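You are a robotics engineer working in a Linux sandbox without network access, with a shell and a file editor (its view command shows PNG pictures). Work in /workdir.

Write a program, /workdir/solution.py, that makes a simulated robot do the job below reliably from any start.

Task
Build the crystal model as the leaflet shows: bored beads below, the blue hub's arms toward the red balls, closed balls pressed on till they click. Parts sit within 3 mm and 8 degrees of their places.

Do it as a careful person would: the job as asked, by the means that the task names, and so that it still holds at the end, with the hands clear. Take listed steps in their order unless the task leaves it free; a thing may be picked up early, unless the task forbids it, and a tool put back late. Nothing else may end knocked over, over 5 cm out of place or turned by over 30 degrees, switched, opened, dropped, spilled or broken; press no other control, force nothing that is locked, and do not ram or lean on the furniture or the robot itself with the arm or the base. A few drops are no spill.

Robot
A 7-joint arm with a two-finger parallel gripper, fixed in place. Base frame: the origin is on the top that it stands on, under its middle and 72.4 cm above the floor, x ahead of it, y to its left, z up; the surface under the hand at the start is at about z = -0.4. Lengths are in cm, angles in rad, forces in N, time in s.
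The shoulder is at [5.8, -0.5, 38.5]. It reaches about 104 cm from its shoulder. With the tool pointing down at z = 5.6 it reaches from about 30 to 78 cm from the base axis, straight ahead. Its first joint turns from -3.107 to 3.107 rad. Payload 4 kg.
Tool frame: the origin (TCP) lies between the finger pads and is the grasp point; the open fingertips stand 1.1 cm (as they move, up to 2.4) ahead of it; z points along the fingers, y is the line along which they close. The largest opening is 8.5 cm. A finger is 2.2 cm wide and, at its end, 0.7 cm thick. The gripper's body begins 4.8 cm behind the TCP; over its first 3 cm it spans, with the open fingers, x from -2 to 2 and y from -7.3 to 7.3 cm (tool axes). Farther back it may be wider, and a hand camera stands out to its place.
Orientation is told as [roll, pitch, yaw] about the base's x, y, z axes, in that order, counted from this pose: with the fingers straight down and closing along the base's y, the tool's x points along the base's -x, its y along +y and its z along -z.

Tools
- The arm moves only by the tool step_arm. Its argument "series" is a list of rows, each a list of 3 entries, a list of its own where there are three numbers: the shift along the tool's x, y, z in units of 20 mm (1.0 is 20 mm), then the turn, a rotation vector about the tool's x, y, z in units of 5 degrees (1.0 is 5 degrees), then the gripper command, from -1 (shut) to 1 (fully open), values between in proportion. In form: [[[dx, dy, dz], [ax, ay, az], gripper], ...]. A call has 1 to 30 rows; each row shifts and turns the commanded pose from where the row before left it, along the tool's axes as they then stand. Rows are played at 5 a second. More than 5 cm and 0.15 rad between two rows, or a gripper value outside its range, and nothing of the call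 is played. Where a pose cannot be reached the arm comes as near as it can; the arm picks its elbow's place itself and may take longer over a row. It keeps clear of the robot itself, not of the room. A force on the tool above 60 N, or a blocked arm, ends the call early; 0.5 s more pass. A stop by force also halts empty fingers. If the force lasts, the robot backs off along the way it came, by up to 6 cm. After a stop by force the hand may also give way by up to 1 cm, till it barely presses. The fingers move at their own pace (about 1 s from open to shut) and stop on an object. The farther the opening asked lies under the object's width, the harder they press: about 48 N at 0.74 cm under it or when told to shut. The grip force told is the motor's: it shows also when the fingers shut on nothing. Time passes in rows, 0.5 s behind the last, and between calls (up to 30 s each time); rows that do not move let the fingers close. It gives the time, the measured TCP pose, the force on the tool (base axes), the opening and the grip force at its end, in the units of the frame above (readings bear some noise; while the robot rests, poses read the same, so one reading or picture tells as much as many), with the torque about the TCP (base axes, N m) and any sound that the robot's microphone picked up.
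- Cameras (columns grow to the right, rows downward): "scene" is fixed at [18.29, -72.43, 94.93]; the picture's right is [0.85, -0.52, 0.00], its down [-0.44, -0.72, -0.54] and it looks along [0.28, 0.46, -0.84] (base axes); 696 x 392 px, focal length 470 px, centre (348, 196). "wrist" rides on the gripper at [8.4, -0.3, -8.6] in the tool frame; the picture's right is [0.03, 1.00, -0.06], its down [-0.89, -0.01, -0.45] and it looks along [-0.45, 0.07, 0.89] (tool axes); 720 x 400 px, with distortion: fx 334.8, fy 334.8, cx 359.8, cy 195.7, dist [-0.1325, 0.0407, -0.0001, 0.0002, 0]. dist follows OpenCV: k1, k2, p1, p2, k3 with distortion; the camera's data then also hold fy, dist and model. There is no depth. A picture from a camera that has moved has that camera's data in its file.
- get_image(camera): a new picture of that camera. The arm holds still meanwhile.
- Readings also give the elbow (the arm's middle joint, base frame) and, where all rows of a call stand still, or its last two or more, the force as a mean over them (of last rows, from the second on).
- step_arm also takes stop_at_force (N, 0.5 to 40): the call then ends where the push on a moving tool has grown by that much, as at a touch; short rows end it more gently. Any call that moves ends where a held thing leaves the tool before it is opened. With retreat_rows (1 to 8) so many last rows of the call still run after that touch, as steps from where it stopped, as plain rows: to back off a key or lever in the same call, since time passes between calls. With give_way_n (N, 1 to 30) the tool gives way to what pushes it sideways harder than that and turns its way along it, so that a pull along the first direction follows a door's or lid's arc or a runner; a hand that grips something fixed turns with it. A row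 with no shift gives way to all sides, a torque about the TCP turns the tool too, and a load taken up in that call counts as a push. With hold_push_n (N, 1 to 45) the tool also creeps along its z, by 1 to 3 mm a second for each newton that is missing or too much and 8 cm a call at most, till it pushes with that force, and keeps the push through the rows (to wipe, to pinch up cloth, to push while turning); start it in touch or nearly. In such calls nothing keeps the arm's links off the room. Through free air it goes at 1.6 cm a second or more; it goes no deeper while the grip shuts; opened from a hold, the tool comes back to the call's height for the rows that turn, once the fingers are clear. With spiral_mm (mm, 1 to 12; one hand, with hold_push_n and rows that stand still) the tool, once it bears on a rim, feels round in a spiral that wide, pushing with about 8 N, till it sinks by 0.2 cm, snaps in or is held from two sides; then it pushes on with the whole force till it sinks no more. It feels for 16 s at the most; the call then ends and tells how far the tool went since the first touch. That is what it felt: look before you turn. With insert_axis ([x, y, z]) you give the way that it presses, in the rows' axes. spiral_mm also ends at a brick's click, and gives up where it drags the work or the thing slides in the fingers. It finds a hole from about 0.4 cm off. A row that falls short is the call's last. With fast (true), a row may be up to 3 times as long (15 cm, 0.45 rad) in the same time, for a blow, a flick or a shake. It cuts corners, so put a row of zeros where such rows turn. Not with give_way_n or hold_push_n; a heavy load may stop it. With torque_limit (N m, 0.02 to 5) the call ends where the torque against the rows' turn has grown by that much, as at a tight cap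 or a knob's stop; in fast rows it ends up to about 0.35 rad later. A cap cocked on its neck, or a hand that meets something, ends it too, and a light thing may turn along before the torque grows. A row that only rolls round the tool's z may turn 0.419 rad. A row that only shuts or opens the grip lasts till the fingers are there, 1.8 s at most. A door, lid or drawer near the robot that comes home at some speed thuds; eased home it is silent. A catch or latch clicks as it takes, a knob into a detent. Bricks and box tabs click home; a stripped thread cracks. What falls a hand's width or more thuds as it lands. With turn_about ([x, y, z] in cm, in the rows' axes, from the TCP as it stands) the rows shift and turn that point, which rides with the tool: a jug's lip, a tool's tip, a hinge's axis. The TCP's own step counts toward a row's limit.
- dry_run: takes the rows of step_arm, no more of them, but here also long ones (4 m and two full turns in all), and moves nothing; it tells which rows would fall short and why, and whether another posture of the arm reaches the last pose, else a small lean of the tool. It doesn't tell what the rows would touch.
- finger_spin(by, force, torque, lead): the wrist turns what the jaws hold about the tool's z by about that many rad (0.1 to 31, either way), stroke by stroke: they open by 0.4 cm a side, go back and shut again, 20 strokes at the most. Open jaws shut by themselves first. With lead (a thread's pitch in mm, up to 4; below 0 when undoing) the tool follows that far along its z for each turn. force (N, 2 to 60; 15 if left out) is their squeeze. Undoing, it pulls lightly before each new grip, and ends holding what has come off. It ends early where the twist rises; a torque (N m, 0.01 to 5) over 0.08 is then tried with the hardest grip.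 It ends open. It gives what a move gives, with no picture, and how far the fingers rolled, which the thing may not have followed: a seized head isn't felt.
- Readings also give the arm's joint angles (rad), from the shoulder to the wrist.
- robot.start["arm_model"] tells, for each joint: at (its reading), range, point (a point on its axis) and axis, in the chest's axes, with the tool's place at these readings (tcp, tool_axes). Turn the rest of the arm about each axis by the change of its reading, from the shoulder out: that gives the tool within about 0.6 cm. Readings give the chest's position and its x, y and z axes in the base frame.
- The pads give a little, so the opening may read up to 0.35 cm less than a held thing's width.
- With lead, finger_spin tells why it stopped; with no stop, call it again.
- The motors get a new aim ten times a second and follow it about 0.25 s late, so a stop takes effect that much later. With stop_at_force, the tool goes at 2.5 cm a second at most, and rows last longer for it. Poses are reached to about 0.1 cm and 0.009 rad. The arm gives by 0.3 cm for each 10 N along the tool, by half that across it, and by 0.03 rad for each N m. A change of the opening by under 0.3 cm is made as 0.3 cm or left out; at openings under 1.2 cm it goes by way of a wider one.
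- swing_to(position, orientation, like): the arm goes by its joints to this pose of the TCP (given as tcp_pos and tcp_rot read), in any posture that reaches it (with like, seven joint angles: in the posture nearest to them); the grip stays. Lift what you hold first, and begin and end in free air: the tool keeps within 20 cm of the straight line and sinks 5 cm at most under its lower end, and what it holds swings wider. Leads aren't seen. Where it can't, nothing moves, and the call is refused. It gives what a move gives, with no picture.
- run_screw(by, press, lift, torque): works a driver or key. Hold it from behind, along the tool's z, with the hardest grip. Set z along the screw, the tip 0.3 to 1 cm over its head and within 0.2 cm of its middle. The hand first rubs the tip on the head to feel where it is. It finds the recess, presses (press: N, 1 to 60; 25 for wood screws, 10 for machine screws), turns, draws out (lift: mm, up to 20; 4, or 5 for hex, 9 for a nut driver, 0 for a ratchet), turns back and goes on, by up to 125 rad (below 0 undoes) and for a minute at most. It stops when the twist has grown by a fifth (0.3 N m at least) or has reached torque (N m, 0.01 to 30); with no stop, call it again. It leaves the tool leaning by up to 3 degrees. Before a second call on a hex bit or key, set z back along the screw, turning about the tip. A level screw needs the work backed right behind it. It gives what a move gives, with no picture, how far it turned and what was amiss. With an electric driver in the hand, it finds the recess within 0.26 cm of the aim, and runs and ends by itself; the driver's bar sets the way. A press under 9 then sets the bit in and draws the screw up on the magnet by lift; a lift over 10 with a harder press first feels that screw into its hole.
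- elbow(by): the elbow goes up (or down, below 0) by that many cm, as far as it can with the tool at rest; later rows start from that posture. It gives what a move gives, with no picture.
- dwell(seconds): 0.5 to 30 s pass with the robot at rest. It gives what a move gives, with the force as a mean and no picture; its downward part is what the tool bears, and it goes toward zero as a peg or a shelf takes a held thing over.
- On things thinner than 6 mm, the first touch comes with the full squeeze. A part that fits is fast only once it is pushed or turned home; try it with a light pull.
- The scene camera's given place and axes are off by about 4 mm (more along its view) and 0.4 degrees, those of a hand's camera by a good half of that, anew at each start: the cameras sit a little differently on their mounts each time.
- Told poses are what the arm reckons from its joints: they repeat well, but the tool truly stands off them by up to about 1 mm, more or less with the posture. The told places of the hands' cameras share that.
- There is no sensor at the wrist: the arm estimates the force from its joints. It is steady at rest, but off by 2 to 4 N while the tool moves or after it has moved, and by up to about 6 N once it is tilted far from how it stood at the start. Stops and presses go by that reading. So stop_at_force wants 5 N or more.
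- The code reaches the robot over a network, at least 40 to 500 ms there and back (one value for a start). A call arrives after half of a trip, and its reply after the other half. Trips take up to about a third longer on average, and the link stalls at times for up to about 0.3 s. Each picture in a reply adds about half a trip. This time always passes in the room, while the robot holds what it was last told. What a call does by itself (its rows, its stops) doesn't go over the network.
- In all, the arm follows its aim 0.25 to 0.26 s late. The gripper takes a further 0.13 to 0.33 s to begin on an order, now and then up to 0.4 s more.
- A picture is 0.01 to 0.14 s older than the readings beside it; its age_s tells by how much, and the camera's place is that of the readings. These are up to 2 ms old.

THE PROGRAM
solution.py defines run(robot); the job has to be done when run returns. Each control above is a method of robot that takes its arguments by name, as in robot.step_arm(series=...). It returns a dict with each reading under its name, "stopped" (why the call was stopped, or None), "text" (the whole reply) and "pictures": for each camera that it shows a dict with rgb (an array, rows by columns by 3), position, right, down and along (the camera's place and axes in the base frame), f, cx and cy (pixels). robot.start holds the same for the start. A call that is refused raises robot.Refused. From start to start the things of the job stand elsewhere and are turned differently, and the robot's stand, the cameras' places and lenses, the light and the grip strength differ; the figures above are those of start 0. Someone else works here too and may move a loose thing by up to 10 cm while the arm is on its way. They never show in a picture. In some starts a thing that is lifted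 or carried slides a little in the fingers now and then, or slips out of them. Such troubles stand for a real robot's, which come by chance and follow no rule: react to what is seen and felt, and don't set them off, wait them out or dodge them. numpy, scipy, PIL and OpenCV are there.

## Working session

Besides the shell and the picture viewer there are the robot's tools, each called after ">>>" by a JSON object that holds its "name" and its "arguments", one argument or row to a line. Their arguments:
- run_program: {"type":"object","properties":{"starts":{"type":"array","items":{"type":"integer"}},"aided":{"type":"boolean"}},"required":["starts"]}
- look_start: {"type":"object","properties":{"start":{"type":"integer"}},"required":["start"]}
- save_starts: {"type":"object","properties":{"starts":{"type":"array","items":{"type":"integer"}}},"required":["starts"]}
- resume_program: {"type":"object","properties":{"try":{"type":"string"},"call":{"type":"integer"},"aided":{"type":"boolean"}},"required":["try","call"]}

Start 0 reads:
clock: 0.0
tcp_pos: [42.29, -25.59, 32.8]
tcp_rot: [-0.002, 0.0, 0.0]
ft_force: [0.0, 0.0, 0.0]
wrist_torque: [0.0, 0.0, 0.0]
finger_gap: 8.51
grasp_force: 0.1
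joint angles: [-0.379, 0.396, 0.337, 1.637, -0.141, 1.131, -2.389]
elbow: [21.1, -6.6, 77.19]
chest position: [0.01, -0.0, 38.5]
chest axes: [[1.0, 0.0, 0.0], [0.0, 1.0, 0.0], [0.0, 0.0, 1.0]]
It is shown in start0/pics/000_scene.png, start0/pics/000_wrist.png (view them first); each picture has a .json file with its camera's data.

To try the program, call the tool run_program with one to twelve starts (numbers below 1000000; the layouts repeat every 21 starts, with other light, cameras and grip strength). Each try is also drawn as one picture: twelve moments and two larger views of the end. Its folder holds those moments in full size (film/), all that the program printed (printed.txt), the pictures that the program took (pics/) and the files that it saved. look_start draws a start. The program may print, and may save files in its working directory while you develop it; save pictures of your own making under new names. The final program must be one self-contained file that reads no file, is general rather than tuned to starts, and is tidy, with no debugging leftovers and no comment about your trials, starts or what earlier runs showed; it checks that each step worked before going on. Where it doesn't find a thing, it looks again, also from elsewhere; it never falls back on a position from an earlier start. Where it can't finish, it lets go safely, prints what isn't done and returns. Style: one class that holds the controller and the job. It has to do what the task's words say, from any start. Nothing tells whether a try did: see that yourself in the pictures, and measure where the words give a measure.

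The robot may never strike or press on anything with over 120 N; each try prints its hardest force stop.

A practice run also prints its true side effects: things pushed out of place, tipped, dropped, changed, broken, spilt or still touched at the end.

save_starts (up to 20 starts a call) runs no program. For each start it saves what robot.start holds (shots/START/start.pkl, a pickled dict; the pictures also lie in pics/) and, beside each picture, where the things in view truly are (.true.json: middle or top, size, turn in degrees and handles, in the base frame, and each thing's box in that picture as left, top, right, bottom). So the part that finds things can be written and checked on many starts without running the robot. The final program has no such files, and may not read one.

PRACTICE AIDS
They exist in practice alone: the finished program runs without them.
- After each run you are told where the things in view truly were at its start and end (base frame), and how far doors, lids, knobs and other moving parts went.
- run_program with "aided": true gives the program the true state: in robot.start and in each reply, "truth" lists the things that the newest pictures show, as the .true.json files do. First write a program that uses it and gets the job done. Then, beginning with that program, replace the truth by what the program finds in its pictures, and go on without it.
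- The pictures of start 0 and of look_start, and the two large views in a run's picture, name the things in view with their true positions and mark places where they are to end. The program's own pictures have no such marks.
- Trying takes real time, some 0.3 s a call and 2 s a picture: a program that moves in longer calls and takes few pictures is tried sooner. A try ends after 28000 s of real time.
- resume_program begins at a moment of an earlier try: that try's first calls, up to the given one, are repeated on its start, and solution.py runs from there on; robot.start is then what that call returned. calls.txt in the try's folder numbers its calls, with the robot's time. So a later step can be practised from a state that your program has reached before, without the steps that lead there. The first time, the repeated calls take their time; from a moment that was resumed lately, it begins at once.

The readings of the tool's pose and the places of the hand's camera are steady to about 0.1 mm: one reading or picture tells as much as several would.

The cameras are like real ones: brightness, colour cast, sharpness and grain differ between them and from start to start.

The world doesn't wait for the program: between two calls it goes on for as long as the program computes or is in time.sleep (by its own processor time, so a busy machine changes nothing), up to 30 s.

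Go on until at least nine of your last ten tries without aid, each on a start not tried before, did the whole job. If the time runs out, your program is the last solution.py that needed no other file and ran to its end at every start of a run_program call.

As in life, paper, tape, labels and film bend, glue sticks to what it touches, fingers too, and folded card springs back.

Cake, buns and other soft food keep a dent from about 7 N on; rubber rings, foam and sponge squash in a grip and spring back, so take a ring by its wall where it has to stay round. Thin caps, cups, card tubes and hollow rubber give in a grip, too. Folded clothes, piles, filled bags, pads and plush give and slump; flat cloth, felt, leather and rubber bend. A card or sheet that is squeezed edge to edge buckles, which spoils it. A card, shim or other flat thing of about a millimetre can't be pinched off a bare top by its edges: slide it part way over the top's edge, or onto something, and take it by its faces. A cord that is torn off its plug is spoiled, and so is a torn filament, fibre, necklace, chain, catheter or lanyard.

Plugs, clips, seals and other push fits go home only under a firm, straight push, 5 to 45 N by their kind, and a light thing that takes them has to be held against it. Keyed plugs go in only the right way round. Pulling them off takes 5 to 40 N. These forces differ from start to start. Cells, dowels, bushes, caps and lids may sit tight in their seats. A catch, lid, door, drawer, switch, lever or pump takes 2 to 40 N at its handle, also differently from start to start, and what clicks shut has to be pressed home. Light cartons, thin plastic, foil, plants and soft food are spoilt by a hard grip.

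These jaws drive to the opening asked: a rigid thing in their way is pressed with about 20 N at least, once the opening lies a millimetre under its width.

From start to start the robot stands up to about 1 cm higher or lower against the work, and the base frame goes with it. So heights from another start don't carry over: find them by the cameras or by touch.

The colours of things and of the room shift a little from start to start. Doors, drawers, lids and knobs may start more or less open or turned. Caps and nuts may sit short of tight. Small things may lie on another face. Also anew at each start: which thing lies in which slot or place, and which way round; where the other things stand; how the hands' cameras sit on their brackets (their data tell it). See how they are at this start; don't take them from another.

```bash
cd /workdir; ls -laR . | head -50; cat start0/pics/*.json; nproc; python3 -c "import cv2, numpy, scipy; print(cv2.__version__, numpy.__version__, scipy.__version__)"
```

```text
.:
total 16
drwxr-xr-x  4 agent agent 4096 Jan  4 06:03 .
drwxr-xr-x 22 root  root  4096 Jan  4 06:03 ..
drwxr-xr-x  2 agent agent 4096 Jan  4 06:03 pics
drwxr-xr-x  3 agent agent 4096 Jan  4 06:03 start0

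./pics:
total 8
drwxr-xr-x 2 agent agent 4096 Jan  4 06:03 .
drwxr-xr-x 4 agent agent 4096 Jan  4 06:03 ..

./start0:
total 12
drwxr-xr-x 3 agent agent 4096 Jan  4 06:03 .
drwxr-xr-x 4 agent agent 4096 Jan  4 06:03 ..
drwxr-xr-x 2 agent agent 4096 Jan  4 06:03 pics

./start0/pics:
total 812
drwxr-xr-x 2 agent agent   4096 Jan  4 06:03 .
drwxr-xr-x 3 agent agent   4096 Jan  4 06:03 ..
-rw-r--r-- 1 agent agent    196 Jan  1  1970 000_scene.json
-rw-r--r-- 1 agent agent 431586 Jan  1  1970 000_scene.png
-rw-r--r-- 1 agent agent    276 Jan  1  1970 000_wrist.json
-rw-r--r-- 1 agent agent 379995 Jan  1  1970 000_wrist.png
{"position": [18.29, -72.43, 94.93], "right": [0.8539, -0.5204, 0.0], "down": [-0.4395, -0.7211, -0.5355], "along": [0.2787, 0.4573, -0.8445], "f": 469.8, "cx": 348.0, "cy": 196.0, "age_s": 0.094}{"position": [33.87, -25.83, 41.35], "right": [-0.0258, 0.9977, 0.0631], "down": [0.8926, -0.0055, 0.4508], "along": [0.4501, 0.0679, -0.8904], "f": 334.8, "cx": 359.8, "cy": 195.7, "fy": 334.8, "dist": [-0.1325, 0.0407, -0.0001, 0.0002, 0], "model": "radial", "age_s": 0.087}2
4.12.0 2.3.5 1.16.1
```

View /workdir/start0/pics/000_scene.png

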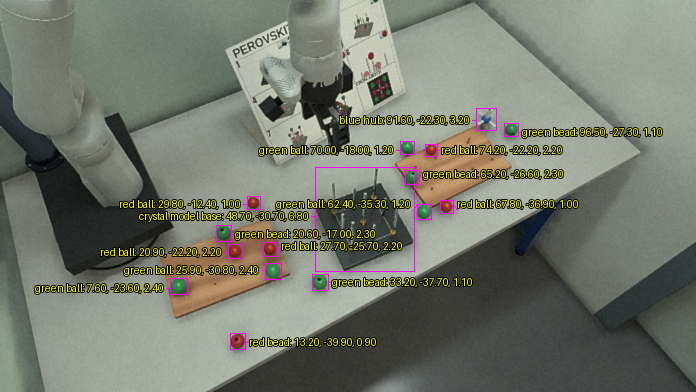

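View /workdir/start0/pics/000_wrist.png

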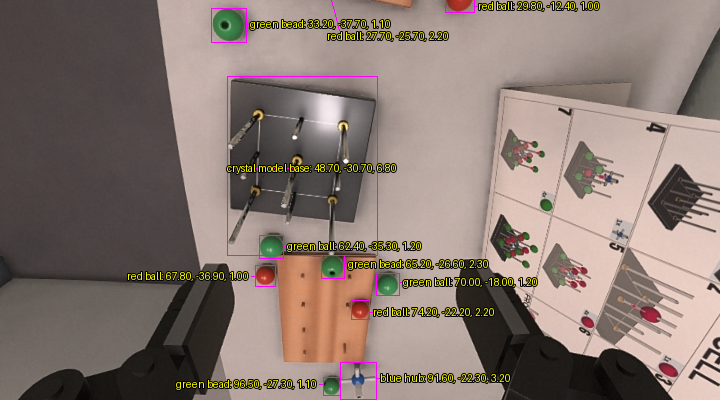

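>>> {"name": "save_starts", "arguments": {
  "starts": [0,1,2,3,4,5,6,7,8,9,10,11,12,13,14,15,16,17,18,19]
}}

```text
shots/0: start.pkl, pics/000_scene.true.json, pics/000_wrist.true.json
shots/1: start.pkl, pics/000_scene.true.json, pics/000_wrist.true.json
shots/2: start.pkl, pics/000_scene.true.json, pics/000_wrist.true.json
shots/3: start.pkl, pics/000_scene.true.json, pics/000_wrist.true.json
shots/4: start.pkl, pics/000_scene.true.json, pics/000_wrist.true.json
shots/5: start.pkl, pics/000_scene.true.json, pics/000_wrist.true.json
shots/6: start.pkl, pics/000_scene.true.json, pics/000_wrist.true.json
shots/7: start.pkl, pics/000_scene.true.json, pics/000_wrist.true.json
shots/8: start.pkl, pics/000_scene.true.json, pics/000_wrist.true.json
shots/9: start.pkl, pics/000_scene.true.json, pics/000_wrist.true.json
shots/10: start.pkl, pics/000_scene.true.json, pics/000_wrist.true.json
shots/11: start.pkl, pics/000_scene.true.json, pics/000_wrist.true.json
shots/12: start.pkl, pics/000_scene.true.json, pics/000_wrist.true.json
shots/13: start.pkl, pics/000_scene.true.json, pics/000_wrist.true.json
shots/14: start.pkl, pics/000_scene.true.json, pics/000_wrist.true.json
shots/15: start.pkl, pics/000_scene.true.json, pics/000_wrist.true.json
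shots/16: start.pkl, pics/000_scene.true.json, pics/000_wrist.true.json
start 17: the simulator could not run this start; take another
shots/18: start.pkl, pics/000_scene.true.json, pics/000_wrist.true.json
shots/19: start.pkl, pics/000_scene.true.json, pics/000_wrist.true.json
```

>>> {"name": "look_start", "arguments": {
  "start": 1
}}

```text
clock: 0.0
tcp_pos: [42.77, -28.92, 33.69]
tcp_rot: [0.0, 0.0, 0.0]
ft_force: [0.0, 0.0, 0.0]
wrist_torque: [0.0, 0.0, 0.0]
finger_gap: 8.51
grasp_force: 0.0
joint angles: [-0.539, 0.435, 0.194, 1.532, -0.087, 1.182, -2.393]
elbow: [21.0, -9.61, 76.59]
chest position: [-0.0, -0.01, 38.48]
chest axes: [[1.0, -0.0002, 0.0], [0.0002, 1.0, 0.0], [0.0, 0.0, 1.0]]
pictures: runs/002_start1/pics/000_scene.png, runs/002_start1/pics/000_wrist.png
```

```bash
cd /workdir; ls -R shots/0; cat shots/0/pics/000_scene.true.json; echo; cat shots/0/pics/000_wrist.true.json; python3 -c "
import pickle
d=pickle.load(open('shots/0/start.pkl','rb'))
for k,v in d.items():
    if k=='pictures':
        for c,p in v.items():
            print(c,{a:(b if a!='rgb' else b.shape) for a,b in p.items()})
    else: print(k,repr(v))
"
```

```text
shots/0:
pics
start.pkl

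shots/0/pics:
000_scene.json
000_scene.png
000_scene.true.json
000_wrist.json
000_wrist.png
000_wrist.true.json
{"time_s": 0.0, "things": [{"name": "crystal model base", "centre": [48.7, -30.7, 6.8], "size": [17.0, 17.0, 14.4], "yaw": 172.0, "tilt": 0, "foot_top_z": [-0.4, 14.0], "box": [315, 167, 414, 271]}, {"name": "green bead", "centre": [20.6, -17.0, 2.3], "size": [3.4, 3.4, 3.1], "yaw": 86.0, "tilt": 0, "foot_top_z": [0.8, 3.9], "box": [216, 225, 231, 241]}, {"name": "green bead", "centre": [33.2, -37.7, 1.1], "size": [3.4, 3.4, 3.1], "yaw": 2.0, "tilt": 0, "foot_top_z": [-0.4, 2.7], "box": [312, 274, 328, 290]}, {"name": "green bead", "centre": [65.2, -26.6, 2.3], "size": [3.4, 3.4, 3.1], "yaw": 82.0, "tilt": 0, "foot_top_z": [0.8, 3.9], "box": [405, 170, 419, 184]}, {"name": "green bead", "centre": [96.5, -27.3, 1.1], "size": [3.4, 3.4, 3.1], "yaw": 148.0, "tilt": 90, "foot_top_z": [-1.1, 3.3], "box": [504, 123, 518, 136]}, {"name": "red bead", "centre": [13.2, -39.9, 0.9], "size": [3.0, 3.0, 2.7], "yaw": 87.0, "tilt": 0, "foot_top_z": [-0.4, 2.3], "box": [230, 333, 245, 349]}, {"name": "blue hub", "centre": [91.6, -22.3, 3.2], "size": [6.6, 6.6, 7.2], "yaw": 5.0, "tilt": 0, "foot_top_z": [-0.4, 6.7], "box": [476, 108, 496, 130]}, {"name": "green ball", "centre": [25.9, -30.8, 2.4], "size": [3.4, 3.4, 3.3], "yaw": -135.0, "tilt": 0, "foot_top_z": [0.8, 4.0], "box": [265, 263, 281, 279]}, {"name": "green ball", "centre": [7.6, -23.6, 2.4], "size": [3.4, 3.4, 3.3], "yaw": -45.0, "tilt": 0, "foot_top_z": [0.8, 4.0], "box": [170, 278, 187, 294]}, {"name": "green ball", "centre": [70.0, -18.0, 1.2], "size": [3.4, 3.4, 3.3], "yaw": -81.0, "tilt": 0, "foot_top_z": [-0.4, 2.8], "box": [400, 141, 414, 154]}, {"name": "green ball", "centre": [62.4, -35.3, 1.2], "size": [3.4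, 3.4, 3.3], "yaw": 13.0, "tilt": 0, "foot_top_z": [-0.4, 2.8], "box": [417, 204, 431, 219]}, {"name": "red ball", "centre": [29.8, -12.4, 1.0], "size": [3.0, 3.0, 2.9], "yaw": -34.0, "tilt": 0, "foot_top_z": [-0.4, 2.4], "box": [247, 196, 260, 209]}, {"name": "red ball", "centre": [20.9, -22.2, 2.2], "size": [3.0, 3.0, 2.9], "yaw": -12.0, "tilt": 0, "foot_top_z": [0.8, 3.6], "box": [228, 244, 242, 258]}, {"name": "red ball", "centre": [27.7, -25.7, 2.2], "size": [3.0, 3.0, 2.9], "yaw": -93.0, "tilt": 0, "foot_top_z": [0.8, 3.6], "box": [263, 242, 277, 256]}, {"name": "red ball", "centre": [74.2, -22.2, 2.2], "size": [3.0, 3.0, 2.9], "yaw": -93.0, "tilt": 0, "foot_top_z": [0.8, 3.6], "box": [425, 144, 437, 156]}, {"name": "red ball", "centre": [67.8, -36.9, 1.0], "size": [3.0, 3.0, 2.9], "yaw": -149.0, "tilt": 0, "foot_top_z": [-0.4, 2.4], "box": [440, 200, 453, 213]}]}
{"time_s": 0.0, "things": [{"name": "crystal model base", "centre": [48.7, -30.7, 6.8], "size": [17.0, 17.0, 14.4], "yaw": 172.0, "tilt": 0, "foot_top_z": [-0.4, 14.0], "box": [227, 76, 377, 255]}, {"name": "green bead", "centre": [20.6, -17.0, 2.3], "size": [3.4, 3.4, 3.1], "yaw": 86.0, "tilt": 0, "foot_top_z": [0.8, 3.9]}, {"name": "green bead", "centre": [33.2, -37.7, 1.1], "size": [3.4, 3.4, 3.1], "yaw": 2.0, "tilt": 0, "foot_top_z": [-0.4, 2.7], "box": [211, 8, 246, 42]}, {"name": "green bead", "centre": [65.2, -26.6, 2.3], "size": [3.4, 3.4, 3.1], "yaw": 82.0, "tilt": 0, "foot_top_z": [0.8, 3.9], "box": [321, 255, 344, 278]}, {"name": "green bead", "centre": [96.5, -27.3, 1.1], "size": [3.4, 3.4, 3.1], "yaw": 148.0, "tilt": 90, "foot_top_z": [-1.1, 3.3], "box": [323, 377, 340, 395]}, {"name": "red bead", "centre": [13.2, -39.9, 0.9], "size": [3.0, 3.0, 2.7], "yaw": 87.0, "tilt": 0, "foot_top_z": [-0.4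, 2.3]}, {"name": "blue hub", "centre": [91.6, -22.3, 3.2], "size": [6.6, 6.6, 7.2], "yaw": 5.0, "tilt": 0, "foot_top_z": [-0.4, 6.7], "box": [340, 362, 376, 399]}, {"name": "green ball", "centre": [25.9, -30.8, 2.4], "size": [3.4, 3.4, 3.3], "yaw": -135.0, "tilt": 0, "foot_top_z": [0.8, 4.0]}, {"name": "green ball", "centre": [7.6, -23.6, 2.4], "size": [3.4, 3.4, 3.3], "yaw": -45.0, "tilt": 0, "foot_top_z": [0.8, 4.0]}, {"name": "green ball", "centre": [70.0, -18.0, 1.2], "size": [3.4, 3.4, 3.3], "yaw": -81.0, "tilt": 0, "foot_top_z": [-0.4, 2.8], "box": [376, 273, 399, 295]}, {"name": "green ball", "centre": [62.4, -35.3, 1.2], "size": [3.4, 3.4, 3.3], "yaw": 13.0, "tilt": 0, "foot_top_z": [-0.4, 2.8], "box": [259, 235, 283, 258]}, {"name": "red ball", "centre": [29.8, -12.4, 1.0], "size": [3.0, 3.0, 2.9], "yaw": -34.0, "tilt": 0, "foot_top_z": [-0.4, 2.4], "box": [445, -18, 474, 12]}, {"name": "red ball", "centre": [20.9, -22.2, 2.2], "size": [3.0, 3.0, 2.9], "yaw": -12.0, "tilt": 0, "foot_top_z": [0.8, 3.6]}, {"name": "red ball", "centre": [27.7, -25.7, 2.2], "size": [3.0, 3.0, 2.9], "yaw": -93.0, "tilt": 0, "foot_top_z": [0.8, 3.6], "box": [327, -24, 351, -16]}, {"name": "red ball", "centre": [74.2, -22.2, 2.2], "size": [3.0, 3.0, 2.9], "yaw": -93.0, "tilt": 0, "foot_top_z": [0.8, 3.6], "box": [351, 300, 369, 319]}, {"name": "red ball", "centre": [67.8, -36.9, 1.0], "size": [3.0, 3.0, 2.9], "yaw": -149.0, "tilt": 0, "foot_top_z": [-0.4, 2.4], "box": [255, 265, 275, 286]}]}stopped None
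text 'clock: 0.0\ntcp_pos: [42.29, -25.59, 32.8]\ntcp_rot: [-0.002, 0.0, 0.0]\nft_force: [0.0, 0.0, 0.0]\nwrist_torque: [0.0, 0.0, 0.0]\nfinger_gap: 8.51\ngrasp_force: 0.1\njoint angles: [-0.379, 0.396, 0.337, 1.637, -0.141, 1.131, -2.389]\nelbow: [21.1, -6.6, 77.19]\nchest position: [0.01, -0.0, 38.5]\nchest axes: [[1.0, 0.0, 0.0], [0.0, 1.0, 0.0], [0.0, 0.0, 1.0]]'
clock 0.0
tcp_pos [42.29, -25.59, 32.8]
tcp_rot [-0.002, 0.0, 0.0]
ft_force [0.0, 0.0, 0.0]
wrist_torque [0.0, 0.0, 0.0]
finger_gap 8.51
grasp_force 0.1
joint angles [-0.379, 0.396, 0.337, 1.637, -0.141, 1.131, -2.389]
elbow [21.1, -6.6, 77.19]
chest position [0.01, -0.0, 38.5]
chest axes [[1.0, 0.0, 0.0], [0.0, 1.0, 0.0], [0.0, 0.0, 1.0]]
scene {'position': array([ 18.29, -72.43,  94.93]), 'right': array([ 0.8539, -0.5204,  0.    ]), 'down': array([-0.4395, -0.7211, -0.5355]), 'along': array([ 0.2787,  0.4573, -0.8445]), 'f': 469.8, 'cx': 348.0, 'cy': 196.0, 'age_s': 0.094, 'rgb': (392, 696, 3)}
wrist {'position': array([ 33.87, -25.83,  41.35]), 'right': array([-0.0258,  0.9977,  0.0631]), 'down': array([ 0.8926, -0.0055,  0.4508]), 'along': array([ 0.4501,  0.0679, -0.8904]), 'f': 334.8, 'cx': 359.8, 'cy': 195.7, 'fy': 334.8, 'dist': array([-1.325e-01,  4.070e-02, -1.000e-04,  2.000e-04,  0.000e+00]), 'model': 'radial', 'age_s': 0.087, 'rgb': (400, 720, 3)}
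arm_model {'at': [-0.37909, 0.39671, 0.3365, 1.63782, -0.14085, 1.1301, -2.38936], 'range': [[-3.05433, 3.05433], [-2.19911, 2.19911], [-3.05433, 3.05433], [0.03491, 2.53073], [-3.05433, 3.05433], [-2.04204, 2.04204], [-3.05433, 3.05433]], 'point': [[6.0, 0.0, -12.83], [5.8, -0.5, 0.0], [13.12, -4.1, 19.41], [21.07, -6.62, 38.73], [35.25, -19.01, 29.78], [42.27, -25.54, 25.27], [42.28, -25.55, 8.53]], 'axis': [[0.0, 0.0, 1.0], [0.3701, 0.929, 0.0], [-0.3589, 0.143, -0.9224], [0.6322, 0.7642, -0.1275], [-0.6611, 0.6179, 0.4256], [0.6827, 0.7307, -0.0005], [-0.0004, 0.001, 1.0]], 'slides': [False, False, False, False, False, False, False], 'tcp': [42.29, -25.56, -5.68], 'tool_axes': [[-1.0, -0.0008, -0.0004], [-0.0008, 1.0, -0.001], [0.0004, -0.001, -1.0]]}
```

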